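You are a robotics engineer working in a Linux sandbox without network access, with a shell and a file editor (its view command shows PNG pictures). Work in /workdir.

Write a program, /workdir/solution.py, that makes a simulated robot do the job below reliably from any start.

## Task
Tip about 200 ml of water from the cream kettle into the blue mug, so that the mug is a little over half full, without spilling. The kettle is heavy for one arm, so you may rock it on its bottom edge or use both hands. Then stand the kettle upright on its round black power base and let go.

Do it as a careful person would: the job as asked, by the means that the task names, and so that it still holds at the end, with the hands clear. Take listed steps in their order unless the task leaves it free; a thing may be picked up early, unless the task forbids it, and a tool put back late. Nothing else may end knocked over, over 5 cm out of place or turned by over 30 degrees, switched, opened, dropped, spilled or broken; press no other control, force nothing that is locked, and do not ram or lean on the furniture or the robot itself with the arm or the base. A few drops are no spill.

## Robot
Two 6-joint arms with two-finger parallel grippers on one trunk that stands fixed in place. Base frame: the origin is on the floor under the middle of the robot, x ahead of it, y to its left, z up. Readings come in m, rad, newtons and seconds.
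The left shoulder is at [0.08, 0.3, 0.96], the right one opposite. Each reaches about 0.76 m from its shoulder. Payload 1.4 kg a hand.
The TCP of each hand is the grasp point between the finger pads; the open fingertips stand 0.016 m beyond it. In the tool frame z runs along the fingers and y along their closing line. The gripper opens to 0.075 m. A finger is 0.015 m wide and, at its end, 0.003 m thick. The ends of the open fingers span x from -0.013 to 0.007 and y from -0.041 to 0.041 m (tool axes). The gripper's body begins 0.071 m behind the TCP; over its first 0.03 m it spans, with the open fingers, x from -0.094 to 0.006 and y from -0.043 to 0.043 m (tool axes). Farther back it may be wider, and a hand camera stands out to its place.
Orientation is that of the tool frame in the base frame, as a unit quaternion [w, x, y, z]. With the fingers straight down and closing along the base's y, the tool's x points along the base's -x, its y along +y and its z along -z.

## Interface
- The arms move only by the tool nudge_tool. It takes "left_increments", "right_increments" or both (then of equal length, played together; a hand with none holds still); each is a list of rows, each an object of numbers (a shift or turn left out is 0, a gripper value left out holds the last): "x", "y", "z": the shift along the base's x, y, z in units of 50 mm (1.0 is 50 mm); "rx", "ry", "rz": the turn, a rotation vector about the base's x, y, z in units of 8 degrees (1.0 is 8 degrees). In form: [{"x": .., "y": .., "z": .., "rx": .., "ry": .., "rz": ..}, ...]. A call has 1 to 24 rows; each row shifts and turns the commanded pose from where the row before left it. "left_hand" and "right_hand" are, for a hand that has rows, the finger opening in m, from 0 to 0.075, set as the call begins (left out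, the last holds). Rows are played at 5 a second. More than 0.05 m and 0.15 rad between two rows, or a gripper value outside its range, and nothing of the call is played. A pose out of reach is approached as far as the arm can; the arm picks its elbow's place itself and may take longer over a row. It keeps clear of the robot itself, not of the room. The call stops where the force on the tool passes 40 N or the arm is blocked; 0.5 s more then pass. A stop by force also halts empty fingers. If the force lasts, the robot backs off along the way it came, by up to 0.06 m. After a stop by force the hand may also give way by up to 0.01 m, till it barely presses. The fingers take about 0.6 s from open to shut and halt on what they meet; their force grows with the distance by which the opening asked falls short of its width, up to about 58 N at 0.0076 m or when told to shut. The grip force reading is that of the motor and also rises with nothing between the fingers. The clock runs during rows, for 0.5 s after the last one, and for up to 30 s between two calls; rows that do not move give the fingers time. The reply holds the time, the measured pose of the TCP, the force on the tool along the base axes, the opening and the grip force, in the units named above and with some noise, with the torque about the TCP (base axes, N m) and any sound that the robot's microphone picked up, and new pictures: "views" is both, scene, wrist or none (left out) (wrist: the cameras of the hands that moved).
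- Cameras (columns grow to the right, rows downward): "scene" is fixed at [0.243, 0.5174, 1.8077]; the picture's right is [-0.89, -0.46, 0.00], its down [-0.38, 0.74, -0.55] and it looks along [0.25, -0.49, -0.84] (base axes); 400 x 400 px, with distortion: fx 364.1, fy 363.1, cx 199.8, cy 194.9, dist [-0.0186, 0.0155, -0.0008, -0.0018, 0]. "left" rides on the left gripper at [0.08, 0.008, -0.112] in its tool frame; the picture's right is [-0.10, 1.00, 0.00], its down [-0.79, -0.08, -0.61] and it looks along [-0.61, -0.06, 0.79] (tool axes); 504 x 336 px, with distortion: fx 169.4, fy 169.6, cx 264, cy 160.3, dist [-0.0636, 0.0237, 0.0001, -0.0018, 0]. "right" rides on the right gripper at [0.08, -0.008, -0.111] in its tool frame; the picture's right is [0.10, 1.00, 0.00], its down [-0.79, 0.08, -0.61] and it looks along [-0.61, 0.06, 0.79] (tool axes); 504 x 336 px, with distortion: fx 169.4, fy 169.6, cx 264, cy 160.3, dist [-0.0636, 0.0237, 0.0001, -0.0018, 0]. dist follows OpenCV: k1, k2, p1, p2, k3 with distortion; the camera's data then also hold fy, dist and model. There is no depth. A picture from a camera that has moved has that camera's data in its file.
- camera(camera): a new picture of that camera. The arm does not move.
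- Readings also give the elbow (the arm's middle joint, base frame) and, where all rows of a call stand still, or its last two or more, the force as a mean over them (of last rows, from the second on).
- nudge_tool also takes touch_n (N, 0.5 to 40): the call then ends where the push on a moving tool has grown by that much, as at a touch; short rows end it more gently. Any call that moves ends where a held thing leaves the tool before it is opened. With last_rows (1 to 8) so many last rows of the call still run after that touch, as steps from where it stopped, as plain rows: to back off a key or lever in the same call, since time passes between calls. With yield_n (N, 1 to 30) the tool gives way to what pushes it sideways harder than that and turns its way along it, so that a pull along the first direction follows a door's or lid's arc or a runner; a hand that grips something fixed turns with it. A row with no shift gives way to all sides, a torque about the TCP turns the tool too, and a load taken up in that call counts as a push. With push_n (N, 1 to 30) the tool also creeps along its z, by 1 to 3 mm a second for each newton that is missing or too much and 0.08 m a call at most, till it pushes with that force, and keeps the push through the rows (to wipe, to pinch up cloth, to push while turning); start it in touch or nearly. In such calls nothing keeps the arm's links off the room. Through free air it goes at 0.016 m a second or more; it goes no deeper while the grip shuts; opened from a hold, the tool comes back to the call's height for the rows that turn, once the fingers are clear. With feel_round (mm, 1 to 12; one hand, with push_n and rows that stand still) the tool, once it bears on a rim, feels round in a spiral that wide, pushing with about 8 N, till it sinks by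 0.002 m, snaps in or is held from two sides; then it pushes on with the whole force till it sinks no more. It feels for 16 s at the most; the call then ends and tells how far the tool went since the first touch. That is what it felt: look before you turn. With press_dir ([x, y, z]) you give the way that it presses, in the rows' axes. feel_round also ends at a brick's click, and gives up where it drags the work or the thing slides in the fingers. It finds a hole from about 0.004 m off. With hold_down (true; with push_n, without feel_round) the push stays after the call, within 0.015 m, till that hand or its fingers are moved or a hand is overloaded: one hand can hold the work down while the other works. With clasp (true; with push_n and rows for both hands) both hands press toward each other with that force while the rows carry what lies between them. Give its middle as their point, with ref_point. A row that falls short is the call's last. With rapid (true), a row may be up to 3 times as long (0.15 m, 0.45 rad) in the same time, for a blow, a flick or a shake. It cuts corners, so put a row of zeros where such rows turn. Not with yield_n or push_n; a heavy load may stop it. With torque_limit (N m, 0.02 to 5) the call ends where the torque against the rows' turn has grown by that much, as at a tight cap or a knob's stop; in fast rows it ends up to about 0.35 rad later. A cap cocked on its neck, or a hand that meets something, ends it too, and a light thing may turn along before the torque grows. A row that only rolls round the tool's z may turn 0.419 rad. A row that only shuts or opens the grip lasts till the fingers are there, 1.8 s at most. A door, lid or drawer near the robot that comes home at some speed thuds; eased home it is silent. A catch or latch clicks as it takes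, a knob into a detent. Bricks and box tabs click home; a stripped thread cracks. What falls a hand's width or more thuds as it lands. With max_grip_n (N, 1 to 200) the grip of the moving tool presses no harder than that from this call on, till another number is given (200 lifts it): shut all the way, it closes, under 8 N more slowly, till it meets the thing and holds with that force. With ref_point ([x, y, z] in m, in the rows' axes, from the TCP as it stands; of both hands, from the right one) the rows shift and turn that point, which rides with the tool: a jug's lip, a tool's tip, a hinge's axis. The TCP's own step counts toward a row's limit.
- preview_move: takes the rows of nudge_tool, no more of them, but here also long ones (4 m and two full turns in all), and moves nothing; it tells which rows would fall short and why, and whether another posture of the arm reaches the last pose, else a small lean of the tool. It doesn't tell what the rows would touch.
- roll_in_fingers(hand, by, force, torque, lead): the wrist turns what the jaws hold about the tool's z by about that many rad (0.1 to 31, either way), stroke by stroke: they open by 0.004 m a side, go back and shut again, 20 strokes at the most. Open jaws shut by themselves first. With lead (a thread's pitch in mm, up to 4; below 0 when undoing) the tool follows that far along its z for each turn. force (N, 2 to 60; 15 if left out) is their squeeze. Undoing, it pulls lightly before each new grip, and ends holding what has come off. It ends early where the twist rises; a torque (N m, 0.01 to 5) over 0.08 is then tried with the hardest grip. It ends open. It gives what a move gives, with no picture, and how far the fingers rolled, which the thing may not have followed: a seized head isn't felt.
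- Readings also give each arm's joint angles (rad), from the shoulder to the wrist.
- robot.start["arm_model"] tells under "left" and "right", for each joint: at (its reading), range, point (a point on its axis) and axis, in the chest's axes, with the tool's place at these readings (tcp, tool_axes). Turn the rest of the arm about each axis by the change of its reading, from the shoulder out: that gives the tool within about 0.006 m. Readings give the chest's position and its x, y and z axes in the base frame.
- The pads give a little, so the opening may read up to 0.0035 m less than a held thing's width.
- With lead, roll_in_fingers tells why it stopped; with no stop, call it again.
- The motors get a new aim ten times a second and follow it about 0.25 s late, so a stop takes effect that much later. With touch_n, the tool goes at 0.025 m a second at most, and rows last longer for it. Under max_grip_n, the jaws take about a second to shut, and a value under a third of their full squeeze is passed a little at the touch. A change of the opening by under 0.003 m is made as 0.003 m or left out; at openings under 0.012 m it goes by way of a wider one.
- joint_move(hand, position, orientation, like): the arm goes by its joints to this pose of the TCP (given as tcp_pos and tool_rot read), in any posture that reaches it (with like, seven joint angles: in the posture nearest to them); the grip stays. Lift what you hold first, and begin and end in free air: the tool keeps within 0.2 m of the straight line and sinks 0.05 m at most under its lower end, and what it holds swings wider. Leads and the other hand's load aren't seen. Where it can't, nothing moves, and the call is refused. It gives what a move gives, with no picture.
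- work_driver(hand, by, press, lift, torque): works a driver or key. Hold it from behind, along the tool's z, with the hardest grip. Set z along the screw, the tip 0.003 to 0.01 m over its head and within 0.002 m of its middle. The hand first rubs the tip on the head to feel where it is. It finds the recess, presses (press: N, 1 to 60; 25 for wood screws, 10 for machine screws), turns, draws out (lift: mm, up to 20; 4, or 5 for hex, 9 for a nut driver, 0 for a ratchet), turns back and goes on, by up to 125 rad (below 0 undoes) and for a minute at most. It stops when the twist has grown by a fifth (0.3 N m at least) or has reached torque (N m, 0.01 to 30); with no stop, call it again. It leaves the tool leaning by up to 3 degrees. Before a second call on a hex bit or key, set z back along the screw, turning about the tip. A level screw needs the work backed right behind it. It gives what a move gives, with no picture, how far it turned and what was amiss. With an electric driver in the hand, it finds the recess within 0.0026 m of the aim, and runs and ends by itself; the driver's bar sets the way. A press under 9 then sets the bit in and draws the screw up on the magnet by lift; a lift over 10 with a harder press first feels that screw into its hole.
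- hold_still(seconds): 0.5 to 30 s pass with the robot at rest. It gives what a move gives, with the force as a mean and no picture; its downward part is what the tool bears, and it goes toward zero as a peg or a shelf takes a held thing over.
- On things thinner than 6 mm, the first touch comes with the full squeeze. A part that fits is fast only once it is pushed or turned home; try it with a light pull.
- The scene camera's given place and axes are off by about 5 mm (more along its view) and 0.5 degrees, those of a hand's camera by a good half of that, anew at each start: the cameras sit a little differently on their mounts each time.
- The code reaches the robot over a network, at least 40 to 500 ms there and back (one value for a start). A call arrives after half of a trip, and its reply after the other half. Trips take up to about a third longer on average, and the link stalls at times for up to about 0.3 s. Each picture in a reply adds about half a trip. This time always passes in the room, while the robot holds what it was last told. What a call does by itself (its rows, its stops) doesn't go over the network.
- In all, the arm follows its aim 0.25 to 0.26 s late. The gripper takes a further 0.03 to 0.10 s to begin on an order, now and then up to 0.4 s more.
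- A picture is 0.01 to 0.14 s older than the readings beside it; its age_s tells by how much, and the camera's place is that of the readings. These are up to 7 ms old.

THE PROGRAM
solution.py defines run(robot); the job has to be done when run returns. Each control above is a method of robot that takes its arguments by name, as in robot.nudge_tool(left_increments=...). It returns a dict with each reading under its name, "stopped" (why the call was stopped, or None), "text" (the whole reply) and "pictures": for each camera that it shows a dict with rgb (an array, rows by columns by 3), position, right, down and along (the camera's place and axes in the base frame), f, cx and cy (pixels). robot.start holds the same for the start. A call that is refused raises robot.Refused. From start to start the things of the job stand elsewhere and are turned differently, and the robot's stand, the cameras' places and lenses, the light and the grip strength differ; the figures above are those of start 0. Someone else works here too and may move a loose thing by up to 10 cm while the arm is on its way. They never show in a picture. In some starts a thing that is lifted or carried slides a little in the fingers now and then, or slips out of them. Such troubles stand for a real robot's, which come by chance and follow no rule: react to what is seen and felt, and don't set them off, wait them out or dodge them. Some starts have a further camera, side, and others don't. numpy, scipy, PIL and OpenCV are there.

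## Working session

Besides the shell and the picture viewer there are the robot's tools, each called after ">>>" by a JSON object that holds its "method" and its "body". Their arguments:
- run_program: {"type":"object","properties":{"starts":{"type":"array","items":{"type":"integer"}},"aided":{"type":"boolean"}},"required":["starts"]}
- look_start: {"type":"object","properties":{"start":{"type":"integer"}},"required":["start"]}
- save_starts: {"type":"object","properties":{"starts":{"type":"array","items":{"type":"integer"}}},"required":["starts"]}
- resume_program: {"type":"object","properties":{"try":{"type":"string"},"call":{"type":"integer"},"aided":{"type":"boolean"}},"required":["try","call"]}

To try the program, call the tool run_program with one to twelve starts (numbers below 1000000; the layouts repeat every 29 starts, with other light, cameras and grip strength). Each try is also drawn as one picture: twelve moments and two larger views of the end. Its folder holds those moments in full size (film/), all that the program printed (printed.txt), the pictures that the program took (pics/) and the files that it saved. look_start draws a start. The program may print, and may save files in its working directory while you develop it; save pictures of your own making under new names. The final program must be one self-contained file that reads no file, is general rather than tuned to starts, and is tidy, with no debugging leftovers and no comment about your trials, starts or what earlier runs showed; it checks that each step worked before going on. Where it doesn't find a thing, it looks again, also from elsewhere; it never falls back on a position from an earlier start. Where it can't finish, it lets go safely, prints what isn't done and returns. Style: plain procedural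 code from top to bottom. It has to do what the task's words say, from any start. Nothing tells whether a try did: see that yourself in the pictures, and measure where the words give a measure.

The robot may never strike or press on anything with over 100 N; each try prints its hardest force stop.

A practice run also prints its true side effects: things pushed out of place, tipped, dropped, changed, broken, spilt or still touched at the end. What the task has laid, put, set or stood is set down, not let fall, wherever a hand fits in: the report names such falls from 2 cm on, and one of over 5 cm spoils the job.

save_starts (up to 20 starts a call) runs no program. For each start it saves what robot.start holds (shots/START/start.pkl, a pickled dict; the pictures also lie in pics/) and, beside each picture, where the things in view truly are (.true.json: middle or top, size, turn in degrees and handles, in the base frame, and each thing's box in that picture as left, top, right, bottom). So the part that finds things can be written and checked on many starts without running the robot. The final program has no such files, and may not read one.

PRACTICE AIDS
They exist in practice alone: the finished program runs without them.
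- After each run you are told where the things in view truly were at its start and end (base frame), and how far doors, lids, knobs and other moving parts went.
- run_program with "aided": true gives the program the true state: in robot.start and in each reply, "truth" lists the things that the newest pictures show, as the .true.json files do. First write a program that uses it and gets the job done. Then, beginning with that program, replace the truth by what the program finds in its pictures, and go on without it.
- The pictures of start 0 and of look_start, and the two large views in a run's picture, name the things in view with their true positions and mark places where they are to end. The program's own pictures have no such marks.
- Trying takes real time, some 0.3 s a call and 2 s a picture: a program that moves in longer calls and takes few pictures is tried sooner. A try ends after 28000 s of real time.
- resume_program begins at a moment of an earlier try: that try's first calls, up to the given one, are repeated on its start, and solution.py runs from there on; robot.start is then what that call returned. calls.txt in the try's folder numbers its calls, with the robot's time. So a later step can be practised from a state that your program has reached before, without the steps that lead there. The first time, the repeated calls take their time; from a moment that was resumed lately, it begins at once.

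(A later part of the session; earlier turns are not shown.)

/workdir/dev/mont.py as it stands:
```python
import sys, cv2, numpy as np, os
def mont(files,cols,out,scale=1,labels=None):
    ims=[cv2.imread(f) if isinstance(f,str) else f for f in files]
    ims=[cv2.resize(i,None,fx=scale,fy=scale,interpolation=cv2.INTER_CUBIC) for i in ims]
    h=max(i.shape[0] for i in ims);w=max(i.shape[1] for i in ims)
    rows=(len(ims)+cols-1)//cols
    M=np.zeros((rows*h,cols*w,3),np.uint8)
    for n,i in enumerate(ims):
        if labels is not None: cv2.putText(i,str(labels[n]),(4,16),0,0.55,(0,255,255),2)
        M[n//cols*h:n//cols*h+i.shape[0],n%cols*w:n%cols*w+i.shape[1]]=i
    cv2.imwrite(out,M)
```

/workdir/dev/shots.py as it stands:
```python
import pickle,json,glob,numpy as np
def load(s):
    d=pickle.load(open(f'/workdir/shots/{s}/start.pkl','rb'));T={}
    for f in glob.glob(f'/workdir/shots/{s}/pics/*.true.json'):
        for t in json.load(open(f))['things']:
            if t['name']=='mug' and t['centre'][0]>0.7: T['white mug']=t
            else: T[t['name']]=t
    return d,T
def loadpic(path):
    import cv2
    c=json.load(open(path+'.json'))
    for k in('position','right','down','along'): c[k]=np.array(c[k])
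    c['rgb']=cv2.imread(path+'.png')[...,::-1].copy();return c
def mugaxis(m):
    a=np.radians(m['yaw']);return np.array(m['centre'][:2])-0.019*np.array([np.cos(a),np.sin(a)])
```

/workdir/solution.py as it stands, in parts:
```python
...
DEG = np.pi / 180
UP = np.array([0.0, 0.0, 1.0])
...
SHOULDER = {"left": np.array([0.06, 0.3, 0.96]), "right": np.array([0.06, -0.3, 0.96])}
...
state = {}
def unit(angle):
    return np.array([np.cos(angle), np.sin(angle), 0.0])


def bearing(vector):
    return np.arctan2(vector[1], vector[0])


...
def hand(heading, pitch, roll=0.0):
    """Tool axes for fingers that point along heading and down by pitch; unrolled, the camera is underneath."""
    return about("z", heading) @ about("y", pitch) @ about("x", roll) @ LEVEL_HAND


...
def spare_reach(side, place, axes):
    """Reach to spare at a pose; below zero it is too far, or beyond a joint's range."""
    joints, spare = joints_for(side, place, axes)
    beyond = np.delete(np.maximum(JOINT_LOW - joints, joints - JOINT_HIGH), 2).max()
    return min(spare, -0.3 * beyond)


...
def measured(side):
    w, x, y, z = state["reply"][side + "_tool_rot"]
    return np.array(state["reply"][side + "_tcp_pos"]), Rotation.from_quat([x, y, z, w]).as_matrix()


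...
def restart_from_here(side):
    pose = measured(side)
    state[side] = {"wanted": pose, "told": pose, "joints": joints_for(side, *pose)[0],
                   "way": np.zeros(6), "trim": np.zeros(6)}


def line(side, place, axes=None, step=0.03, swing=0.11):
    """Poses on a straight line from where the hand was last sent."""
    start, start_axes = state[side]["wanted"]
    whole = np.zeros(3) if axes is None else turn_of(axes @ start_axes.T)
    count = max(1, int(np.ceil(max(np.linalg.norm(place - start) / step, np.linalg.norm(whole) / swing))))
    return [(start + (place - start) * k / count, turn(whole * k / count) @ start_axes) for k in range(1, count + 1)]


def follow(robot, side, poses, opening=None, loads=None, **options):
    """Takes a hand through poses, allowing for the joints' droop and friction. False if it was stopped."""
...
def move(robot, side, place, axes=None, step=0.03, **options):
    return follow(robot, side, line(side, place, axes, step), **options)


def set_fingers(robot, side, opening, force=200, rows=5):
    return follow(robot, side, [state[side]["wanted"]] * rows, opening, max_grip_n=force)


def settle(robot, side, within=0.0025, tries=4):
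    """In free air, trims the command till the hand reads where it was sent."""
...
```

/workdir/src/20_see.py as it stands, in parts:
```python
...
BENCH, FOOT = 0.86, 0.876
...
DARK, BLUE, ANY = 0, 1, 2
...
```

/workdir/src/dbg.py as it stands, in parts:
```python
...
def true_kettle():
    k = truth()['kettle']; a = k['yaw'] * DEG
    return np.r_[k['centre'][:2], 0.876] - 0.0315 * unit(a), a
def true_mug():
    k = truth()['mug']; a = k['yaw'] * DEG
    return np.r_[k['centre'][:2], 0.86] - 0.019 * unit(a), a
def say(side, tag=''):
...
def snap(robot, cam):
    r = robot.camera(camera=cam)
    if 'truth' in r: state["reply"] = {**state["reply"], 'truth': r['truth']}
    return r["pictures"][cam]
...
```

```bash
cd /workdir; cat src/20_see.py; cat src/dbg.py; cat dev/mk.sh; cat dev/vis.py
```

```text
# The things. A kettle's axes stand on the middle of its foot, x toward the spout; a mug's x is its handle.
BENCH, FOOT = 0.86, 0.876
S = dict(r0=0.078, r1=0.058, band=0.014, top=0.196, lid=0.057, lidz=0.199, beak=0.077, beakw=0.3, base=0.0895, basez=0.007,
         h0=0.178, h1=0.100, h2=0.115, h2z=0.160, h3=0.130, h3z=0.070, h4=0.113, h4z=0.045, h5=0.038, tube=0.011,
         ga=90.0, gw=0.0125, g0=0.040, g1=0.155, knob=0.013, knobz=0.221, knobr=0.012, knobh=0.006,
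         mr=0.039, mfoot=0.038, mtop=0.095, mh0=0.078, mh1=0.071, mh1z=0.055, mh2=0.025, mtube=0.0055)
DARK, BLUE, ANY = 0, 1, 2


def kettle_radius(z):
    return S['r0'] + (S['r1'] - S['r0']) * z / 0.196


def ring(radius, z, count):
    angles = np.linspace(-np.pi, np.pi, count, endpoint=False)
    return np.c_[radius * np.cos(angles), radius * np.sin(angles), np.full(count, z)]


def edge(points, inside, kind, keep=True, closed=False):
    """Rows of an outline: a point, its tangent, the way to the thing's own side, and the kind of edge."""
    along = np.roll(points, -1, 0) - np.roll(points, 1, 0) if closed else np.gradient(points, axis=0)
    inward = inside - points
    along, inward = (v / np.linalg.norm(v, axis=1, keepdims=True) for v in (along, inward))
    return np.c_[points, along, inward, np.full(len(points), kind), np.broadcast_to(keep, len(points))]


def smooth_path(corners, count):
    """Evenly spaced points on a rounded path through (x, z) corners."""
    path = np.array([[x, 0, z] for x, z in corners])
    lengths = np.r_[0, np.cumsum(np.linalg.norm(np.diff(path, axis=0), axis=1))]
    return np.stack([np.interp(np.linspace(0, lengths[-1], count), lengths, c) for c in path.T], 1)


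def tube_edges(path, radius, eye, kind):
    aside = np.cross(np.gradient(path, axis=0), eye - path)
    aside *= radius / np.linalg.norm(aside, axis=1, keepdims=True)
    return [edge(path + sign * aside, path, kind) for sign in (-1, 1)]


def cone_edges(low, high, eye, kind, count):
    """The two sides of a cone's silhouette, between rings given as (radius, z)."""
    slope = (high[0] - low[0]) / (high[1] - low[1])
    half = np.arccos(np.clip((low[0] + slope * (eye[2] - low[1])) / flat(eye), -1, 1))
    radii, heights = np.linspace(low, high, count).T
    axis = heights[:, None] * UP
    return [edge(axis + radii[:, None] * unit(bearing(eye) + sign * half), axis, kind, 0 < half < np.pi) for sign in (-1, 1)]


def drop_hidden(rows, eye, radius_at, top):
    """Unmarks the rows that lie behind a round body."""
    sight = eye - rows[:, :3]
    sight /= np.linalg.norm(sight, axis=1, keepdims=True)
    probe = rows[:, None, :3] + sight[:, None] * np.linspace(0.004, 0.24, 40)[:, None]
    z = probe[..., 2]
    within = (z > 0) & (z < top) & (np.hypot(probe[..., 0], probe[..., 1]) < radius_at(z) - 0.0015)
    rows[within.any(1), 10] = 0
    return rows


def handle_path(count):
    return smooth_path([(-0.066, S['h0']), (-S['h1'], S['h0']), (-S['h2'], S['h2z']), (-S['h3'], S['h3z']), (-S['h4'], S['h4z']), (-0.080, S['h5'])], count)


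def kettle_outline(eye):
    rim = ring(S['r1'], S['top'], 64)
    rim[:, :2] *= 1 + (S['beak'] / S['r1'] - 1) * np.exp(-(np.arctan2(rim[:, 1:2], rim[:, :1]) / S['beakw']) ** 2)
    band = ring(kettle_radius(S['band']), S['band'], 64)
    heights = np.r_[np.linspace(S['g0'], S['g1'], 12), S['g1'], np.linspace(S['g1'], S['g0'], 12), S['g0']]
    across = np.r_[np.full(12, -S['gw']), 0, np.full(12, S['gw']), 0]
    angles = S['ga'] * DEG + across / kettle_radius(heights)
    gauge = np.c_[kettle_radius(heights) * np.cos(angles), kettle_radius(heights) * np.sin(angles), heights]
    near = lambda points: (points * (eye - points))[:, :2].sum(1) > 0.25 * np.hypot(*points[:, :2].T) * np.linalg.norm(eye - points, axis=1)
    handle = handle_path(22)
    body = np.vstack([edge(rim, (S['top'] + 0.006) * UP, DARK, closed=True),
                      edge(band, band - UP, DARK, near(band), closed=True),
                      edge(gauge, gauge.mean(0), DARK, near(gauge), closed=True),
                      *cone_edges((kettle_radius(0.03), 0.03), (kettle_radius(0.18), 0.18), eye, ANY, 14)])
    sight = (eye - body[:, :3]) / np.linalg.norm(eye - body[:, :3], axis=1, keepdims=True)
    offset = handle_path(40)[None] - body[:, None, :3]
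    ahead = (offset * sight[:, None]).sum(2)
    body[((ahead > 0) & ((offset**2).sum(2) - ahead**2 < 0.015**2)).any(1), 10] = 0
    return drop_hidden(np.vstack([body, *tube_edges(handle, S['tube'], eye, DARK)]), eye, kettle_radius, 0.195)


def base_outline(eye, kettle_on=True):
    low, high = ring(S['base'], BENCH - FOOT, 48), ring(S['base'], S['basez'], 48)
    front = (low * (eye - low))[:, :2].sum(1) > 0
    rows = np.vstack([edge(low, 0 * UP, DARK, front, closed=True), edge(high, 0 * UP, DARK, ~front, closed=True)])
    return drop_hidden(rows, eye, lambda z: kettle_radius(z) + 0.008, 0.2)


def mug_outline(eye):
    rim, foot = ring(S['mr'], S['mtop'], 36), ring(S['mfoot'], 0.002, 36)
    front = (foot * (eye - foot))[:, :2].sum(1) > 0
    t = np.linspace(-1.3, 1.3, 12)
    handle = np.c_[0.039 + (S['mh1'] - 0.039) * np.cos(t), 0 * t, S['mh1z'] + S['mh2'] * np.sin(t)]
    rows = np.vstack([edge(rim, S['mtop'] * UP, ANY, closed=True), edge(foot, 0.01 * UP, BLUE, front, closed=True),
                      *cone_edges((S['mfoot'], 0.012), (S['mr'], 0.085), eye, BLUE, 8), *tube_edges(handle, S['mtube'], eye, ANY)])
    return drop_hidden(rows, eye, lambda z: 0.038, 0.094)


def project(picture, points):
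    """Pixels of points in the base frame."""
    offset = points - picture["position"]
    depth = np.maximum(offset @ picture["along"], 0.01)
    x, y = (np.clip(offset @ picture[way] / depth, -2, 2) for way in ("right", "down"))
    k1, k2, p1, p2, k3 = picture.get("dist", np.zeros(5))
    r2 = x * x + y * y
    grow = 1 + r2 * (k1 + r2 * (k2 + r2 * k3))
    u = x * grow + 2 * p1 * x * y + p2 * (r2 + 2 * x * x)
    v = y * grow + 2 * p2 * x * y + p1 * (r2 + 2 * y * y)
    return np.stack([picture["f"] * u + picture["cx"], picture.get("fy", picture["f"]) * v + picture["cy"]], -1)


def robot_mask(picture, camera):
    """The pixels that the robot's own arms and hands may cover."""
    mask = np.zeros(picture["rgb"].shape[:2], np.uint8)
    for side in SHOULDER:
        place, axes = measured(side)
        half = grip_width(side) / 2
        parts = [[(x, sign * y, z) for z, xs, ys in ((0.018, (-0.013, 0.007), (half, half + 0.004)),
                                                     (-0.062, (-0.09, 0.007), (half, half + 0.028))) for x in xs for y in ys] for sign in (-1, 1)]
        parts.append([(x, y, z) for x in (-0.094, 0.008) for y in (-0.05, 0.05) for z in (-0.055, -0.14)])
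        for part in parts:
            corners = project(picture, place + np.array(part) @ axes.T)
            cv2.fillConvexPoly(mask, cv2.convexHull(corners.astype(np.int32)), 1)
        if side != camera:
            points = arm_points(side, joints_for(side, place, axes)[0])[0]
            for point in np.vstack([np.linspace(a, b, 8) for a, b in zip(points[:3], points[1:4])]):
                depth = (point - picture["position"]) @ picture["along"]
                if depth > 0.08:
                    cv2.circle(mask, project(picture, point).astype(int).tolist(), int(0.05 * picture["f"] / depth), 1, -1)
    return cv2.dilate(mask, np.ones((7, 7), np.uint8))


def prepare(picture, camera):
    """Adds layers to a picture: log brightness, warmth of colour, and 1 where the robot isn't in the way."""
    picture = {key: np.array(value, float) if key in ("position", "right", "down", "along") else value
               for key, value in picture.items()}
    rgb = cv2.GaussianBlur(picture["rgb"].astype(np.float32), (0, 0), 0.7)
    shade = np.log(rgb.mean(2) + 30)
    warmth = np.log((rgb[..., 0] + 20) / (rgb[..., 2] + 20))
    picture["layers"] = np.dstack([shade, warmth, 1 - robot_mask(picture, camera)]).astype(np.float32)
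    picture["pivot"] = measured(camera)[0] if camera in SHOULDER else picture["position"]
    return picture


def sample(layers, pixels):
    """The layers at pixels of any shape; 0 beyond the picture."""
    grid = pixels.reshape(-1, pixels.shape[-2], 2).astype(np.float32)
    values = [cv2.remap(layers, part[..., 0], part[..., 1], cv2.INTER_LINEAR) for part in np.array_split(grid, len(grid) // 30000 + 1)]
    return np.concatenate(values).reshape(*pixels.shape[:-1], -1)


def edge_strength(layers, pixels, normals, kinds, gap=1.0):
    """How well the picture shows edges of these kinds at pixels (..., n, 2), and whether they can be seen."""
    inner, outer = sample(layers, pixels + gap * normals), sample(layers, pixels - gap * normals)
    darker, bluer = np.moveaxis(outer - inner, -1, 0)[:2]
    strength = np.where(kinds == DARK, darker, np.where(kinds == BLUE, bluer, np.hypot(darker, 1.5 * bluer)))
    seen = np.minimum(inner[..., 2], outer[..., 2]) > 0.99
    return np.maximum(strength, 0) * seen, seen


def as_read(picture, points, error):
    """Where points seem to be for a camera whose pose is off by error (a turn about its pivot, then a shift)."""
    return picture["pivot"] + (points - picture["pivot"] - error[3:6]) @ turn(error[:3])


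def outline_in(picture, model, values):
    """The model's visible outline: a function that gives its pixels for other values, its normals and its kinds."""
    eye = picture["pivot"] + values[3:6] + turn(values[:3]) @ (picture["position"] - picture["pivot"])
    parts = [outline((eye - origin) @ axes) for outline, origin, axes in model(values[6:])]
    parts = [rows[rows[:, 10] > 0] for rows in parts]

    def pixels(values, nudge=None):
        points = [origin + (rows[:, :3] + (0 if nudge is None else 0.001 * rows[:, nudge:nudge + 3])) @ axes.T
                  for rows, (_, origin, axes) in zip(parts, model(values[6:]))]
        return project(picture, as_read(picture, np.vstack(points), values))

    here = pixels(values)
    along, inward = pixels(values, 3) - here, pixels(values, 6) - here
    normals = along[:, ::-1] * [1, -1] / (np.linalg.norm(along, axis=1, keepdims=True) + 1e-9)
    normals *= np.sign((normals * inward).sum(1, keepdims=True))
    return pixels, normals, np.vstack(parts)[:, 9]


def refine(picture, model, values, prior, spread, reaches=(6, 4, 3, 2, 2)):
    """Pulls the model onto the picture's edges. Gives the values, the share of edges found and the share in sight."""
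    free = np.flatnonzero(spread)
    for reach in reaches:
        pixels, normals, kinds = outline_in(picture, model, values)
        here, offsets = pixels(values), np.arange(-reach, reach + 0.1, 0.25)
        strength, seen = edge_strength(picture["layers"], here + offsets[:, None, None] * normals, normals, kinds)
        best = np.argmax(strength * np.exp(-0.5 * (offsets[:, None] / (1.2 * reach)) ** 2) ** 0.5, 0)
        miss, height = offsets[best], strength[best, np.arange(len(best))]
        trust = np.clip((height - 0.03) / 0.12, 0, 1) * seen.all(0) * (np.abs(miss) < reach)
        slopes = np.stack([((pixels(values + 1e-4 * np.eye(len(values))[k]) - here) * normals).sum(1) / 1e-4 for k in free], 1)
        step = np.zeros(len(free))
        for _ in range(4):
            weight = trust / (1 + ((miss - slopes @ step) / (0.3 * reach)) ** 2) / 1.5**2
            step = np.linalg.solve(slopes.T @ (weight[:, None] * slopes) + np.diag(spread[free] ** -2.0),
                                   slopes.T @ (weight * miss) + (prior - values)[free] / spread[free] ** 2)
        values = values.copy()
        values[free] += step
    in_sight = seen.all(0)
    found = trust * np.exp(-0.5 * (miss - slopes @ step) ** 2)
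    return values, found.sum() / max(in_sight.sum(), 1), in_sight.mean()


def kettle_axes(spout, tilt=0.0, lean=0.0):
    return about("z", spout) @ about("y", tilt) @ about("x", lean)


def standing_kettle(values):
    """Values: the kettle's x, y and spout bearing, and the base's offset from it."""
    x, y, spout, base_x, base_y = values
    return [(kettle_outline, np.array([x, y, FOOT]), about("z", spout)),
            (base_outline, np.array([x + base_x, y + base_y, FOOT]), np.eye(3))]


def standing_mug(values):
    """Values: the mug's x, y and handle bearing."""
    return [(mug_outline, np.array([values[0], values[1], BENCH]), about("z", values[2]))]


import pickle
np.set_printoptions(precision=3, suppress=True, linewidth=170)
LOG = []
def fmt(v, n=1): return '[' + ' '.join(f'{x:.{n}f}' for x in v) + ']'
def truth():
    T = {}
    for t in state["reply"].get("truth", []):
        if t['name'] == 'mug' and t['centre'][0] > 0.72: continue
        T[t['name']] = t
    return T
def true_kettle():
    k = truth()['kettle']; a = k['yaw'] * DEG
    return np.r_[k['centre'][:2], 0.876] - 0.0315 * unit(a), a
def true_mug():
    k = truth()['mug']; a = k['yaw'] * DEG
    return np.r_[k['centre'][:2], 0.86] - 0.019 * unit(a), a
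def say(side, tag=''):
    r = state["reply"]; p, R = measured(side); w = state[side]['wanted']; T = truth()
    LOG.append((tag, side, w, state[side]['told'], {k: v for k, v in r.items() if k != 'pictures'})); pickle.dump(LOG, open('log.pkl', 'wb'))
    s = f"{tag:6s} {r['clock']:.0f} {side[0]} p={fmt(p,3)} ypr={fmt(Rotation.from_matrix(R@LEVEL_HAND.T).as_euler('ZYX')/DEG,0)} e={fmt((p-w[0])*1000,0)} r={fmt(turn_of(R@w[1].T)/DEG,0)} w={grip_width(side)*1000:.1f}"
    k = T.get('kettle')
    if k: s += f" K{fmt(true_kettle()[0][:2],3)} y{k['yaw']:.0f} t{k['tilt']}"
    k = T.get('kettle base')
    if k: s += f" B{fmt(k['centre'][:2],3)} y{k['yaw']:.0f}"
    k = T.get('mug')
    if k: s += f" M{fmt(true_mug()[0][:2],3)} y{k['yaw']:.0f} z{k['foot_top_z'][0]} t{k['tilt']}"
    for n in ('kettle', 'mug'):
        x = {a: v for a, v in T.get(n, {}).items() if a not in ('name', 'centre', 'size', 'yaw', 'tilt', 'foot_top_z', 'handles', 'box')}
        if x: s += f' {x}'
    for n in ('kettle lid', 'kettle switch'):
        if n in T and abs(T[n]['now']) > 0.5: s += f" {n[7:]}{T[n]['now']}"
    print(s)
def snap(robot, cam):
    r = robot.camera(camera=cam)
    if 'truth' in r: state["reply"] = {**state["reply"], 'truth': r['truth']}
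    return r["pictures"][cam]
def begin(robot):
    state["reply"] = robot.start
    for side in SHOULDER: restart_from_here(side)
#!/bin/sh
cd /workdir; cat src/10_arm.py $(ls src/20_*.py 2>/dev/null) src/dbg.py dev/$1.py > solution.py; python -c "import ast;ast.parse(open('solution.py').read())"
import sys,glob,pickle,json,os; sys.path.insert(0,'/workdir/dev')
for f in sorted(glob.glob('/workdir/src/[12]*.py')): exec(compile(open(f).read(),f,'exec'))
from shots import load,loadpic
from mont import mont
np.set_printoptions(precision=4,suppress=True,linewidth=170)
def tk(T):
    k=T['kettle'];a=k['yaw']*DEG;return np.r_[np.array(k['centre'][:2])-0.0315*unit(a)[:2],wrap(a+np.pi),0,0]
def tm(T):
    k=T['mug'];a=k['yaw']*DEG;return np.r_[np.array(k['centre'][:2])-0.019*unit(a)[:2],a]
def wristpic(path,width=0.075):
    "a saved wrist picture; the hand's pose is rebuilt from the camera's"
    c=loadpic(path);side=path.split('_')[-1];sg=1 if side=='left' else -1
    M=np.array([[-0.10*sg,1,0],[-0.79,-0.08*sg,-0.61],[-0.61,-0.06*sg,0.79]]).T
    u,_,v=np.linalg.svd(np.c_[c['right'],c['down'],c['along']]@M.T);R=u@v
    p=c['position']-R@[0.08,0.008*sg,-0.112];q=Rotation.from_matrix(R).as_quat()
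    other='right' if sg==1 else 'left'
    state['reply']={side+'_tcp_pos':p,side+'_tool_rot':q[[3,0,1,2]],side+'_grip_width':width,other+'_tcp_pos':[0.0,-0.7*sg,0.8],other+'_tool_rot':[0,0,1,0],other+'_grip_width':0.075}
    return prepare(c,side)
def overlay(pic,model,values,s=3,margin=14,mask=False):
    im=pic['rgb'][...,::-1].copy()
    if mask: im[pic['layers'][...,2]<0.5,2]=120
    im=cv2.resize(im,None,fx=s,fy=s,interpolation=cv2.INTER_CUBIC)
    px,n,k=outline_in(pic,model,values);u=(px(values)+0.5)*s-0.5
    for x,kk in zip(u,k): cv2.circle(im,tuple(np.round(x*16).astype(int).tolist()),16,[(0,255,0),(0,255,255),(0,0,255)][int(kk)],-1,cv2.LINE_AA,4)
    a=np.maximum(u.min(0)-margin*s,0).astype(int);b=(u.max(0)+margin*s).astype(int)
    return im[a[1]:b[1],a[0]:b[0]].copy()
def coarse(pic,model,values,span=40):
    px,n,k=outline_in(pic,model,values);g=np.arange(-span,span+1,2.0);sh=np.stack(np.meshgrid(g,g),-1).reshape(-1,1,2)
    st,seen=edge_strength(pic['layers'],px(values)+sh,n,k,2.5);b=sh[np.argmax(np.minimum(st,0.4).mean(1)),0]
    J=np.stack([(px(values+1e-4*np.eye(len(values))[i])-px(values)).mean(0)/1e-4 for i in range(6)],1);W=np.diag([0.05]*3+[0.01]*3)**2
    v=values.copy();v[:6]+=W@J.T@np.linalg.solve(J@W@J.T,b);return v
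```

```bash
cd /workdir; cat dev/e10.py; cat dev/cal.py; cat dev/feas.py; cat dev/shots.py dev/m.py dev/mont.py dev/rect.py dev/last.sh; cat runs/018_start6/calls.txt; cat runs/018_start6/printed.txt; ls runs/018_start6 runs/018_start6/pics; cat shots/0/pics/*scene.true.json 2>/dev/null | head -100; ls shots/0 shots/0/pics
```

```text
def knob_of(c, a):
    k = c - 0.013 * unit(a); k[2] = 1.088
    return k

def knob_pose(side, knob, off):
    h = bearing(knob - SHOULDER[side]) + off
    for p in np.arange(5, -8.5, -1) * DEG:
        R = hand(h, p); place = knob - 0.002 * R[:, 2]
        if spare_reach(side, place, R) > 0.006: break
    return place, R

def span(side, knob):
    for off in np.arange(32, -1, -2) * DEG:
        if spare_reach(side, *knob_pose(side, knob, off)) > 0.003: break
    return off

def relax(robot, side):
    p, R = measured(side); w = state[side]['wanted']
    follow(robot, side, [(np.r_[p[:2], w[0][2]], w[1])] * 2)

def drag(robot, side, d):
    p, R = state[side]['wanted']; u = d / np.linalg.norm(d); n = int(np.linalg.norm(d) / 0.004) + 1
    for i in range(0, n, 6):
        K = range(i + 1, min(i + 6, n) + 1)
        follow(robot, side, [(p + d * k / n, R) for k in K], loads=[np.r_[min(k, 4) * 1.2 * u - 1.5 * UP, 0, 0, 0] for k in K]); say(side, 'drag')
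    follow(robot, side, [state[side]['wanted']] * 2)

def run(robot):
    begin(robot); snap(robot, 'scene')
    c0, a0 = true_kettle(); b = a0 + np.pi / 2; B = about('z', b); A = b > 0.3
    for side in SHOULDER:
        p = measured(side)[0]
        move(robot, side, np.r_[p[:2], max(p[2], 0.98)])
        move(robot, side, np.r_[0.36, SHOULDER[side][1], 1.12], hand(0, 50 * DEG))
    side = 'left'
    knob = knob_of(c0, a0); p, R = knob_pose(side, knob, 0)
    move(robot, side, p - 0.09 * R[:, 2] + 0.035 * UP, R, opening=0.06)
    move(robot, side, p + 0.025 * UP, step=0.015); move(robot, side, p - 0.008 * UP, step=0.008); say(side, 'down')
    set_fingers(robot, side, 0.0); say(side, 'grip'); relax(robot, side)
    goal = c0 + B @ ([-0.02, 0.03, 0] if A else [-0.052, 0.038, 0]); d = goal - c0
    drag(robot, side, d * (1 + 0.0075 / np.linalg.norm(d)))
    want = b + (20 if A else 52) * DEG
    for stroke in range(5):
        c, a = true_kettle(); left = wrap(want - a)
        if left < 3 * DEG: break
        knob = knob_of(c, a); half = min(span(side, knob), left / 2)
        set_fingers(robot, side, 0.04, rows=2)
        p, R = knob_pose(side, knob, -half); p = p - 0.004 * UP
        follow(robot, side, line(side, p, R))
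        set_fingers(robot, side, 0.0, rows=4); relax(robot, side); say(side, 'grip')
        p, R = state[side]['wanted']; c = p + 0.013 * unit(a) + 0.002 * R[:, 2]
        n = int(2 * half / (3 * DEG)) + 1
        Q = [about('z', 2 * half * k / n) for k in range(1, n + 1)]
        follow(robot, side, [(c + q @ (p - c), q @ R) for q in Q] + [(c + Q[-1] @ (p - c), Q[-1] @ R)], loads=[np.r_[0, 0, 0, 0, 0, 0.3]] * n + [np.zeros(6)]); say(side, f't{2*half/DEG:.0f}')
    print(state['reply']['left_gripper_force'])
    set_fingers(robot, side, 0.06, rows=3)
    p, R = state[side]['wanted']; move(robot, side, p + 0.035 * UP - 0.02 * R[:, 2], step=0.015); move(robot, side, p + 0.04 * UP - 0.12 * R[:, 2]); say(side, 'end')
exec(open('/workdir/dev/vis.py').read())
def calibrate(items,model,names,iters=6,reach=3):
    for it in range(iters):
        H=np.zeros((len(names),)*2);g=np.zeros(len(names));Q=[]
        for I in items:
            pic,pr,sp,w0=I['pic'],I['prior'],I['spread'],I['w']
            v,q,s=refine(pic,model,I['v'],pr,sp,(4,3,2));I['v']=v;Q.append(q)
            if q<0.35: continue
            eye=pic['pivot']+v[3:6]+turn(v[:3])@(pic['position']-pic['pivot'])
            def allrows(): return [(o((eye-c)@a),c,a) for o,c,a in model(v[6:])]
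            keep=[r[:,10]>0 for r,_,_ in allrows()]
            def pix(): return project(pic,as_read(pic,np.vstack([c+r[k,:3]@a.T for (r,c,a),k in zip(allrows(),keep)]),v))
            px,n,kinds=outline_in(pic,model,v);here=px(v);R=reach*I.get('r',1);off=np.arange(-R,R+.1,.25)
            st,seen=edge_strength(pic['layers'],here+off[:,None,None]*n,n,kinds);b=np.argmax(st*np.exp(-0.25*(off[:,None]/(1.2*R))**2),0)
            miss=off[b];w=w0*np.clip((st[b,np.arange(len(b))]-0.03)/0.12,0,1)*seen.all(0)*(abs(miss)<R)/(1+(miss/(0.4*R))**2)
            fr=np.flatnonzero(sp);A=np.stack([((px(v+1e-4*np.eye(len(v))[k])-here)*n).sum(1)/1e-4 for k in fr],1);B=[]
            for nm in names:
                S[nm]+=1e-5;B.append(((pix()-here)*n).sum(1)/1e-5);S[nm]-=1e-5
            B=np.array(B).T;AA=np.linalg.inv(A.T@(w[:,None]*A)+np.diag(sp[fr]**-2.)*2);AB=A.T@(w[:,None]*B)
            H+=B.T@(w[:,None]*B)-AB.T@AA@AB;g+=B.T@(w*miss)-AB.T@AA@(A.T@(w*miss)+2*(pr-v)[fr]/sp[fr]**2)
        reg=np.array([(5.0 if n=='ga' else 0.1 if n=='beakw' else 0.001) for n in names])
        d=np.linalg.solve(H+np.diag(reg**-2.),g)
        for nm,x in zip(names,d): S[nm]+=x
        print(it,round(np.mean(Q),3),round(np.min(Q),3))
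    print({n:round(float(S[n]),4) for n in names})
def fixed_items(model,tr,n_extra=0):
    out=[]
    for s in range(40):
        d,T=load(s);state['reply']=d
        for cam in('scene','side'):
            if cam not in d['pictures']: continue
            try: pr=np.r_[np.zeros(6),tr(T)]
            except KeyError: continue
            pic=prepare(d['pictures'][cam],cam);sp=np.r_[[0.008]*3,[0.005]*3,np.zeros(len(pr)-6)]
            v=coarse(pic,model,pr,8);v,q,se=refine(pic,model,v,pr,sp)
            if se>0.6 and q>0.4: out.append(dict(pic=pic,prior=pr,spread=sp,v=v,w=0.3,r=0.7,name=f'{s}{cam}'))
    return out
import sys; sys.path.insert(0,'/workdir/dev')
from lib import *
import itertools
ST={'A1':((0.772,0.161),-45),'A2':((0.772,0.091),-45),'B1':((0.76,0.118),-90),'B2':((0.76,0.018),-90),'B3':((0.81,0.118),-90),'B4':((0.76,0.068),-90),'B5':((0.76,-0.032),-90)}
def bench(st):
    c,y=ST[st];R=Rz((y+90)*D);return np.r_[c,0],R
LIM=np.array([[-150,150],[-88,118],[2,175],[-88,88],[-88,88],[-118,118]])*D
def rock(c,phi,th,G,R0):
    "c axis foot, phi pour dir; G in kettle frame"
    K=Rz(phi);T=Ry(th);P=np.array([0.072,0,0])
    return c+K@(P+T@(G-P)),K@T@R0
FING=np.array([[x,s*(0.0115+t),z] for s in(-1,1) for (t,z,xs) in((0.003,0.016,(-.007,.007)),(0.012,0,(-.01,.008)),(0.022,-0.02,(-.015,.01)),(0.033,-0.04,(-.02,.015)),(0.04,-0.055,(-.025,.02)),(0.04,-0.08,(-.03,.03)),(0.04,-0.10,(-.03,.03))) for x in xs]+[[0.1,s*0.025,-0.11] for s in(-1,1)])
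def clear(G,R0):
    P=G+FING@R0.T
    return (np.hypot(P[:,0],P[:,1])-(0.078-0.016*P[:,2]/0.196)).min()
def best(c,phi,thmax=58):
    out=[]
    for psi in range(-40,31,10):
        for pit in (-10,0,10,20):
            for h in (0.09,0.12,0.145):
                G=np.array([-0.123,0,h]);R0=ori((90-psi)*D,pit*D)
                cl=clear(G,R0)
                if cl<0.003: continue
                if (G+FING@R0.T)[:,2].min()<-0.016+0.015: continue
                m=min(ik('left',*rock(c,phi,t*D,G,R0))[1] for t in (0,20,40,thmax))
                out.append((round(m*1000),psi,pit,h,round(cl*1000)))
    return max(out)
if __name__=='__main__':
    for st in ST:
        o,B=bench(st);print(st)
        for d in ((0,0),(0,0.03),(-0.03,0.03),(-0.04,0.05),(-0.06,0.03),(-0.06,0.06)):
            s=f'  d={d}'
            for phi in (-160,-145,-135,-125,-115):
                c=o+B@np.r_[d,0.876];ph=phi*D+np.arctan2(B[1,0],B[0,0])
                s+=f'  {phi}:{best(c,ph)[:4]}'
            print(s)
import pickle,json,glob,numpy as np
def load(s):
    d=pickle.load(open(f'/workdir/shots/{s}/start.pkl','rb'));T={}
    for f in glob.glob(f'/workdir/shots/{s}/pics/*.true.json'):
        for t in json.load(open(f))['things']:
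            if t['name']=='mug' and t['centre'][0]>0.7: T['white mug']=t
            else: T[t['name']]=t
    return d,T
def loadpic(path):
    import cv2
    c=json.load(open(path+'.json'))
    for k in('position','right','down','along'): c[k]=np.array(c[k])
    c['rgb']=cv2.imread(path+'.png')[...,::-1].copy();return c
def mugaxis(m):
    a=np.radians(m['yaw']);return np.array(m['centre'][:2])-0.019*np.array([np.cos(a),np.sin(a)])
import sys,glob,os,cv2
sys.path.insert(0,'/workdir/dev')
from mont import mont
# usage: m.py out cols scale files...
out,cols,scale=sys.argv[1],int(sys.argv[2]),float(sys.argv[3]);fs=sys.argv[4:]
mont(fs,cols,f'/workdir/view/{out}.png',scale,[os.path.basename(f)[:-4] for f in fs])
import sys, cv2, numpy as np, os
def mont(files,cols,out,scale=1,labels=None):
    ims=[cv2.imread(f) if isinstance(f,str) else f for f in files]
    ims=[cv2.resize(i,None,fx=scale,fy=scale,interpolation=cv2.INTER_CUBIC) for i in ims]
    h=max(i.shape[0] for i in ims);w=max(i.shape[1] for i in ims)
    rows=(len(ims)+cols-1)//cols
    M=np.zeros((rows*h,cols*w,3),np.uint8)
    for n,i in enumerate(ims):
        if labels is not None: cv2.putText(i,str(labels[n]),(4,16),0,0.55,(0,255,255),2)
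        M[n//cols*h:n//cols*h+i.shape[0],n%cols*w:n%cols*w+i.shape[1]]=i
    cv2.imwrite(out,M)
import sys; sys.path.insert(0,'/workdir/dev')
from lib import *
from shots import *
from mont import mont
def rect(d,T,cam='scene',res=0.003):
    c=d['pictures'][cam];o=np.array(T['kettle base']['centre']);B=Rz((T['kettle']['yaw']+90)*D)
    X,Y=np.meshgrid(np.arange(0.14,-0.5,-res),np.arange(0.2,-0.34,-res),indexing='ij')
    P=np.stack([X,Y,0*X],-1)@B.T+[o[0],o[1],0.86]
    uv=project(c,P).astype(np.float32)
    return cv2.remap(c['rgb'][...,::-1].copy(),uv[...,0],uv[...,1],cv2.INTER_LINEAR)
if __name__=='__main__':
    ims=[rect(*load(s)) for s in range(40)]
    mont(ims,10,'view/a.png',1,list(range(40)))
#!/bin/sh
ls -d /workdir/runs/* | tail -${1:-1}
1 0.1 s camera
2 1.6 s nudge_tool
3 3.7 s nudge_tool
4 5.2 s nudge_tool
5 7.2 s nudge_tool
6 10.4 s nudge_tool
7 12.5 s nudge_tool
8 14.1 s nudge_tool
9 16.0 s nudge_tool
10 17.2 s nudge_tool
11 19.1 s nudge_tool
12 20.9 s nudge_tool
13 22.8 s nudge_tool
14 23.9 s nudge_tool
15 25.1 s nudge_tool
16 26.8 s nudge_tool
17 28.4 s nudge_tool
18 29.5 s nudge_tool
19 34.8 s nudge_tool
20 36.1 s nudge_tool
21 38.9 s nudge_tool
22 40.6 s nudge_tool
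23 41.6 s nudge_tool
24 46.9 s nudge_tool
25 48.2 s nudge_tool
26 50.3 s nudge_tool
27 51.9 s nudge_tool
28 53.0 s nudge_tool
29 54.9 s nudge_tool
30 56.5 s nudge_tool
31 57.8 s nudge_tool
32 59.5 s nudge_tool
down   14 l p=[0.761 0.132 1.103] ypr=[-14 1 0] e=[3 -0 23] r=[-1 -4 -0] w=60.0 K[0.760 0.118] y-90 t0 B[0.760 0.118] y-90 M[0.369 0.174] y48 z0.86 t0
grip   16 l p=[0.761 0.131 1.104] ypr=[-14 0 -0] e=[3 -1 24] r=[-1 -4 -0] w=21.6 K[0.760 0.118] y-90 t0 B[0.760 0.118] y-90 M[0.369 0.174] y48 z0.86 t0 lid0.6
drag   19 l p=[0.748 0.141 1.106] ypr=[-13 -1 -0] e=[7 -4 26] r=[-2 -6 0] w=21.6 K[0.751 0.121] y-90 t2 B[0.759 0.119] y-90 M[0.369 0.174] y48 z0.86 t0
drag   21 l p=[0.727 0.156 1.104] ypr=[-13 -0 -0] e=[5 -2 24] r=[-1 -5 1] w=21.6 K[0.729 0.139] y-90 t1 B[0.737 0.136] y-89 M[0.369 0.174] y48 z0.86 t0
drag   23 l p=[0.708 0.171 1.104] ypr=[-13 0 -0] e=[5 -2 24] r=[-1 -5 0] w=21.6 K[0.710 0.152] y-90 t1 B[0.717 0.151] y-88 M[0.369 0.174] y48 z0.86 t0
grip   30 l p=[0.711 0.167 1.101] ypr=[-44 3 2] e=[1 -0 17] r=[0 -3 -0] w=21.6 K[0.714 0.152] y-91 t0 B[0.717 0.151] y-88 M[0.369 0.174] y48 z0.86 t0
t64    35 l p=[0.702 0.163 1.100] ypr=[21 3 -1] e=[4 6 16] r=[-0 -2 1] w=21.6 K[0.710 0.156] y-26 t0 B[0.715 0.153] y-86 M[0.369 0.174] y48 z0.86 t0
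grip   42 l p=[0.700 0.161 1.100] ypr=[-44 3 2] e=[0 -0 16] r=[-0 -3 -0] w=21.6 K[0.712 0.156] y-27 t0 B[0.715 0.153] y-86 M[0.369 0.174] y48 z0.86 t0
t64    47 l p=[0.705 0.154 1.099] ypr=[20 3 -1] e=[5 8 15] r=[-0 -2 0] w=21.6 K[0.709 0.159] y38 t0 B[0.713 0.155] y-84 M[0.369 0.174] y48 z0.86 t0
grip   53 l p=[0.702 0.153 1.101] ypr=[-20 3 1] e=[1 0 17] r=[0 -2 0] w=21.6 K[0.710 0.159] y38 t0 B[0.713 0.155] y-84 M[0.369 0.174] y48 z0.86 t0 lid0.7
t14    55 l p=[0.705 0.150 1.101] ypr=[-6 2 0] e=[3 0 17] r=[0 -3 -0] w=21.6 K[0.711 0.160] y51 t0 B[0.713 0.155] y-84 M[0.369 0.174] y48 z0.86 t0 lid0.6
59.2
end    60 l p=[0.586 0.162 1.134] ypr=[-6 5 0] e=[2 -0 -1] r=[0 0 -0] w=59.6 K[0.711 0.160] y51 t0 B[0.713 0.155] y-84 M[0.369 0.174] y48 z0.86 t0
runs/018_start6:
calls.txt
film
film.png
log.pkl
pics
printed.txt
solution.py

runs/018_start6/pics:
000_left.json
000_left.png
000_right.json
000_right.png
000_scene.json
000_scene.png
001_scene.json
001_scene.png
{"time_s": 0.0, "things": [{"name": "kettle", "centre": [0.794, 0.139, 0.974], "size": [0.219, 0.156, 0.196], "yaw": -45.0, "tilt": 0, "foot_top_z": [0.876, 1.072], "handles": [[0.861, 0.073, 0.989]], "box": [61, 140, 128, 233]}, {"name": "mug", "centre": [0.434, -0.067, 0.907], "size": [0.116, 0.078, 0.095], "yaw": -178.0, "tilt": 0, "foot_top_z": [0.86, 0.955], "handles": [[0.38, -0.069, 0.915]], "box": [219, 169, 257, 207]}, {"name": "kettle base", "centre": [0.772, 0.161, 0.871], "size": [0.179, 0.179, 0.023], "yaw": -45.0, "tilt": 0, "foot_top_z": [0.86, 0.883], "box": [71, 190, 133, 239]}, {"name": "cleaning sponge", "centre": [0.587, 0.064, 0.875], "corners": [[0.54, 0.053, 0.882], [0.576, 0.017, 0.882], [0.633, 0.074, 0.878], [0.597, 0.11, 0.878]], "top_z": 0.89, "box": [157, 197, 188, 223]}, {"name": "ukulele",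 "centre": [0.779, -0.339, 0.894], "size": [0.19, 0.541, 0.068], "yaw": -137.0, "tilt": 0, "foot_top_z": [0.86, 0.928], "box": [159, 52, 225, 166]}, {"name": "tap head", "centre": [0.585, 0.585, 1.009], "handles": [[0.554, 0.554, 1.018]], "moves": "turns", "axis": [0.0, 0.0, 1.0], "pivot": [0.6, 0.6, 0.986], "now": 0.0, "shut_open": [0.0, 85.0], "box": [19, 358, 70, 384]}, {"name": "ukulele a string", "centre": [0.757, -0.342, 0.929], "handles": [[0.697, -0.279, 0.93]], "moves": "slides", "axis": [0.0, 0.0, -1.0], "now": -0.0, "shut_open": [0.0, 0.003], "box": [175, 67, 201, 128]}, {"name": "ukulele e string", "centre": [0.765, -0.334, 0.929], "handles": [[0.706, -0.271, 0.93]], "moves": "slides", "axis": [0.0, 0.0, -1.0], "now": -0.0, "shut_open": [0.0, 0.003]}, {"name": "kettle switch", "centre": [0.743, 0.054, 0.898], "handles": [[0.742, 0.049, 0.902]], "moves": "turns", "axis": [0.97, -0.26, 0.0], "pivot": [0.753, 0.091, 0.898], "now": 0.0, "shut_open": [0.0, 14.0], "box": [122, 178, 136, 190]}, {"name": "picks drawer", "centre": [0.748, -0.171, 0.66], "handles": [[0.601, -0.318, 0.68]], "moves": "slides", "axis": [-0.71, -0.71, 0.0], "now": 0.0, "shut_open": [0.0, 0.35]}, {"name": "kettle lid", "centre": [0.775, 0.159, 1.075], "handles": [[0.763, 0.17, 1.098]], "moves": "turns", "axis": [0.71, 0.71, 0.0], "pivot": [0.816, 0.118, 1.075], "now": -0.0, "shut_open": [0.0, 82.0], "box": [61, 150, 108, 187]}, {"name": "bench tuner", "centre": [0.82, -0.17, 0.87], "size": [0.13, 0.06, 0.02], "yaw": -45.0, "tilt": 0, "foot_top_z": [0.86, 0.88], "box": [136, 117, 161, 150]}]}shots/0:
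pics
start.pkl

shots/0/pics:
000_left.json
000_left.png
000_left.true.json
000_right.json
000_right.png
000_right.true.json
000_scene.json
000_scene.png
000_scene.true.json
```

View /workdir/start0/pics/000_scene.png

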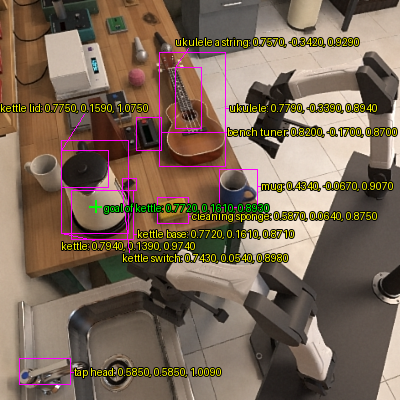

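```bash
cd /workdir; python - <<'E'
import re
s=open('src/20_see.py').read()
old=s[s.index("S = dict("):s.index("DARK, BLUE")]
new='''S = dict(r0=0.0817, r1=0.0591, band=0.0156, top=0.1964, beak=0.0767, beakw=0.253, base=0.0891, basez=0.0027,
         h0=0.1777, h1=0.1046, h2=0.1215, h2z=0.1587, h3=0.1269, h3z=0.0692, h4=0.1161, h4z=0.046, h5=0.0351, tube=0.0105,
         ga=76.9, gw=0.0121, g0=0.0337, g1=0.1406,
         mr=0.039, mfoot=0.038, mtop=0.095, mh0=0.078, mh1=0.071, mh1z=0.055, mh2=0.025, mtube=0.0055)
'''
open('src/20_see.py','w').write(s.replace(old,new))
d=open('src/dbg.py').read()
d=d[:d.index("def begin(robot)")]+'''STATES = {}
RESUMED = None
class Spy:
    def __init__(self, robot):
        self.robot, self.start, self.Refused, self.n = robot, robot.start, robot.Refused, RESUMED[0] if RESUMED else 0
    def __getattr__(self, name):
        def call(*a, **k):
            r = getattr(self.robot, name)(*a, **k); self.n += 1
            STATES[self.n] = pickle.dumps({k: v for k, v in state.items() if k not in ('reply', 'pictures')} | {'reply': {k: v for k, v in (r if 'clock' in r and 'left_tcp_pos' in r else state['reply']).items() if k != 'pictures'}})
            pickle.dump(STATES, open('states.pkl', 'wb'))
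            return r
        return call
def begin(robot):
    state["reply"] = robot.start
    if RESUMED: state.update(pickle.loads(RESUMED[1]))
    else:
        for side in SHOULDER: restart_from_here(side)
    return Spy(robot)
'''
open('src/dbg.py','w').write(d)
open('dev/mk.sh','w').write('''#!/bin/sh
# mk.sh NAME [RUN CALL]
cd /workdir; cat $(ls src/[1-8]*.py) src/dbg.py dev/$1.py > solution.py
[ -n "$2" ] && python -c "
import pickle;print('\\\\nRESUMED =',repr(($3,pickle.load(open('runs/$2/states.pkl','rb'))[$3])))" >> solution.py
python -c "import ast;ast.parse(open('solution.py').read())"
''')
E
cat > dev/e11.py <<'E'

def run(robot):
    robot = begin(robot); snap(robot, 'scene')
    c, a = true_kettle(); m, ma = true_mug(); phi = a + np.pi
    for side in SHOULDER:
        p, R = measured(side); q = Rotation.from_matrix(R).as_quat()
        state['reply'] = robot.joint_move(hand=side, position=(p + 0.01 * UP).tolist(), orientation=q[[3, 0, 1, 2]].tolist())
        restart_from_here(side); state[side]['told'] = (p + 0.01 * UP, R)
    bar = c + 0.123 * unit(a) + 0.12 * UP; R = hand(phi + 85 * DEG, -10 * DEG)
    move(robot, 'left', np.array([0.55, 0.38, 1.12]), hand(0, 10 * DEG))
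    move(robot, 'left', bar - 0.10 * R[:, 2] + 0.04 * UP, R); say('left', 'pre'); snap(robot, 'left')
    side = 'right'; goal = c + 0.25 * unit(phi); goal[2] = BENCH
    h0 = bearing(m - SHOULDER[side]); h1 = bearing(goal - SHOULDER[side])
    def pinch(m, h, p): return m + 0.037 * unit(h - np.pi / 2) + 0.078 * UP, hand(h, p * DEG)
    p, R = pinch(m, h0, 70)
    move(robot, side, p - 0.06 * R[:, 2] + 0.05 * UP, R, opening=0.04); settle(robot, side); say(side, 'over'); snap(robot, side)
    move(robot, side, p - 0.045 * R[:, 2], step=0.015); snap(robot, side)
    move(robot, side, p - 0.005 * UP, step=0.01); say(side, 'down'); snap(robot, side)
    set_fingers(robot, side, 0.0, force=30); say(side, 'grip'); snap(robot, side)
    p, R = state[side]['wanted']; L = np.r_[0, 0, 3.0, 0, 0, 0]
    P = line(side, p + 0.045 * UP, step=0.01); follow(robot, side, P, loads=[L] * len(P)); say(side, 'lift'); snap(robot, side)
    p, R = pinch(goal, h1, 70); print(spare_reach(side, p, R))
    P = line(side, p + 0.04 * UP, R, step=0.015); follow(robot, side, P, loads=[L] * len(P)); say(side, 'there'); snap(robot, side)
    P = line(side, p - 0.008 * UP, R, step=0.006); follow(robot, side, P, loads=[L * (1 - (k + 1) / len(P)) for k in range(len(P))]); say(side, 'set'); snap(robot, side)
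    set_fingers(robot, side, 0.04); say(side, 'open')
    move(robot, side, p - 0.05 * R[:, 2], step=0.012)
    move(robot, side, p - 0.05 * R[:, 2] + 0.06 * UP + 0.06 * unit(phi), opening=0.075); say(side, 'watch'); snap(robot, side); snap(robot, 'scene')
E
dev/mk.sh e11
```

```text
(no output)
```

>>> {"method": "resume_program", "body": {"try": "018_start6", "call": 32, "aided": true}}

```text
start 6: the program ran to its end; ended at 97 s after 29 calls; force stops 0; side effects: kettle base was pushed out of place; picture: runs/019_start6/film.png
truly, at the start (base frame, m): kettle middle [0.76, 0.087, 0.974], turned -90.0 degrees; mug middle [0.382, 0.188, 0.907], turned 48.0 degrees; kettle base middle [0.76, 0.118, 0.871], turned -90.0 degrees; ukulele a string middle [0.394, -0.227, 0.929], slid to -0.0 (shut 0.0, open 0.003); ukulele e string middle [0.405, -0.227, 0.929], slid to -0.0 (shut 0.0, open 0.003); ukulele c string middle [0.417, -0.228, 0.929], slid to -0.0 (shut 0.0, open 0.003); ukulele a peg middle [0.362, -0.427, 0.898], turned to 0.0 degrees (shut -180.0, open 180.0); ukulele g string middle [0.428, -0.228, 0.929], slid to -0.0 (shut 0.0, open 0.003); ukulele e peg middle [0.36, -0.463, 0.898], turned to 0.0 degrees (shut -180.0, open 180.0); ukulele g peg middle [0.446, -0.43, 0.898], turned to -0.0 degrees (shut -180.0, open 180.0); cleaning sponge middle [0.56, 0.18, 0.875]; ukulele middle [0.41, -0.241, 0.894], turned 178.0 degrees; ukulele c peg middle [0.445, -0.466, 0.898], turned to -0.0 degrees (shut -180.0, open 180.0); foam windscreen middle [0.54, -0.43, 0.889]; bench tuner middle [0.56, -0.15, 0.87], turned -90.0 degrees; hand microphone middle [0.39, -0.629, 0.884], turned 95.0 degrees
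truly, at the end (base frame, m): kettle middle [0.731, 0.184, 0.974], turned 51.0 degrees; mug middle [0.398, 0.21, 0.907], turned 54.0 degrees; kettle base middle [0.713, 0.155, 0.871], turned -84.0 degrees; metronome rod middle [0.641, -0.13, 0.99], turned to -0.0 degrees (shut -30.0, open 30.0); kettle lid middle [0.713, 0.163, 1.075], turned to -0.0 degrees (shut 0.0, open 82.0); ukulele g string middle [0.428, -0.228, 0.929], slid to -0.0 (shut 0.0, open 0.003); ukulele middle [0.41, -0.241, 0.894], turned 178.0 degrees; bench tuner middle [0.56, -0.15, 0.87], turned -90.0 degrees; metronome run knob middle [0.622, -0.1, 0.896], turned to 0.0 degrees (shut 0.0, open 90.0); ukulele c string middle [0.417, -0.228, 0.929], slid to -0.0 (shut 0.0, open 0.003); bench tuner power key middle [0.564, -0.196, 0.882], slid to -0.0 (shut 0.0, open 0.002); metronome tempo knob middle [0.622, -0.16, 0.896], turned to 135.0 degrees (shut 0.0, open 270.0); ukulele e string middle [0.405, -0.227, 0.929], slid to -0.0 (shut 0.0, open 0.003); ukulele a string middle [0.394, -0.227, 0.929], slid to -0.0 (shut 0.0, open 0.003); metronome middle [0.678, -0.13, 0.965], turned -90.0 degrees; kettle switch middle [0.821, 0.142, 0.898], turned to 0.0 degrees (shut 0.0, open 14.0)
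truly, parts that move: ukulele a string slides from 0 (shut) to 3 (open) mm: -0 at the start, -0 to -0 on the way, -0 at the end; ukulele e string slides from 0 (shut) to 3 (open) mm: -0 at the start, -0 to -0 on the way, -0 at the end; ukulele c string slides from 0 (shut) to 3 (open) mm: -0 at the start, -0 to -0 on the way, -0 at the end; ukulele a peg turns from -180 (shut) to 180 (open) degrees: 0 at the start, 0 to 0 on the way, 0 at the end; ukulele g string slides from 0 (shut) to 3 (open) mm: -0 at the start, -0 to -0 on the way, -0 at the end; ukulele e peg turns from -180 (shut) to 180 (open) degrees: 0 at the start, 0 to 0 on the way, 0 at the end; ukulele g peg turns from -180 (shut) to 180 (open) degrees: -0 at the start, -0 to -0 on the way, -0 at the end; ukulele c peg turns from -180 (shut) to 180 (open) degrees: -0 at the start, -0 to -0 on the way, -0 at the end
pre    66 l p=[0.717 0.325 1.020] ypr=[-44 -10 0] e=[-0 1 2] r=[0 -0 -0] w=59.6 K[0.711 0.160] y51 t0 B[0.713 0.155] y-84 M[0.369 0.174] y48 z0.86 t0
over   74 r p=[0.356 0.093 1.006] ypr=[57 69 -0] e=[-33 -43 -38] r=[1 -0 0] w=40.0 K[0.711 0.160] y51 t0 B[0.713 0.155] y-84 M[0.369 0.174] y48 z0.86 t0
down   78 r p=[0.378 0.127 0.966] ypr=[58 66 1] e=[-23 -27 33] r=[4 -2 0] w=40.0 K[0.711 0.160] y51 t0 B[0.713 0.155] y-84 M[0.378 0.190] y48 z0.86 t0
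grip   81 r p=[0.375 0.138 0.965] ypr=[62 65 4] e=[-26 -16 32] r=[6 -1 1] w=0.0 K[0.711 0.160] y51 t0 B[0.713 0.155] y-84 M[0.387 0.195] y54 z0.86 t0
lift   83 r p=[0.369 0.119 0.969] ypr=[59 68 2] e=[-31 -35 -9] r=[2 -1 0] w=0.0 K[0.711 0.160] y51 t0 B[0.713 0.155] y-84 M[0.387 0.195] y54 z0.86 t0
-0.03041157589315724
there  88 r p=[0.534 -0.086 0.963] ypr=[28 69 0] e=[-37 -18 -15] r=[1 -1 -0] w=0.0 K[0.711 0.160] y51 t0 B[0.713 0.155] y-84 M[0.387 0.195] y54 z0.86 t0
set    91 r p=[0.549 -0.079 0.923] ypr=[28 69 0] e=[-22 -11 -6] r=[0 -0 -0] w=0.0 K[0.711 0.160] y51 t0 B[0.713 0.155] y-84 M[0.387 0.195] y54 z0.86 t0
open   93 r p=[0.550 -0.079 0.923] ypr=[28 69 0] e=[-21 -11 -7] r=[0 -1 -0] w=40.0 K[0.711 0.160] y51 t0 B[0.713 0.155] y-84 M[0.387 0.195] y54 z0.86 t0
watch  96 r p=[0.516 -0.125 1.041] ypr=[26 65 -2] e=[-2 -3 -4] r=[2 -5 -0] w=75.2 K[0.711 0.160] y51 t0 B[0.713 0.155] y-84 M[0.387 0.195] y54 z0.86 t0
```

```bash
cd /workdir; ls runs/019_start6/pics/*.png; python dev/m.py a 3 1 runs/019_start6/pics/*.png
```

```text
runs/019_start6/pics/044_scene.png
runs/019_start6/pics/050_left.png
runs/019_start6/pics/057_right.png
runs/019_start6/pics/059_right.png
runs/019_start6/pics/062_right.png
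runs/019_start6/pics/064_right.png
runs/019_start6/pics/067_right.png
runs/019_start6/pics/069_right.png
runs/019_start6/pics/072_right.png
runs/019_start6/pics/077_right.png
runs/019_start6/pics/078_scene.png
```

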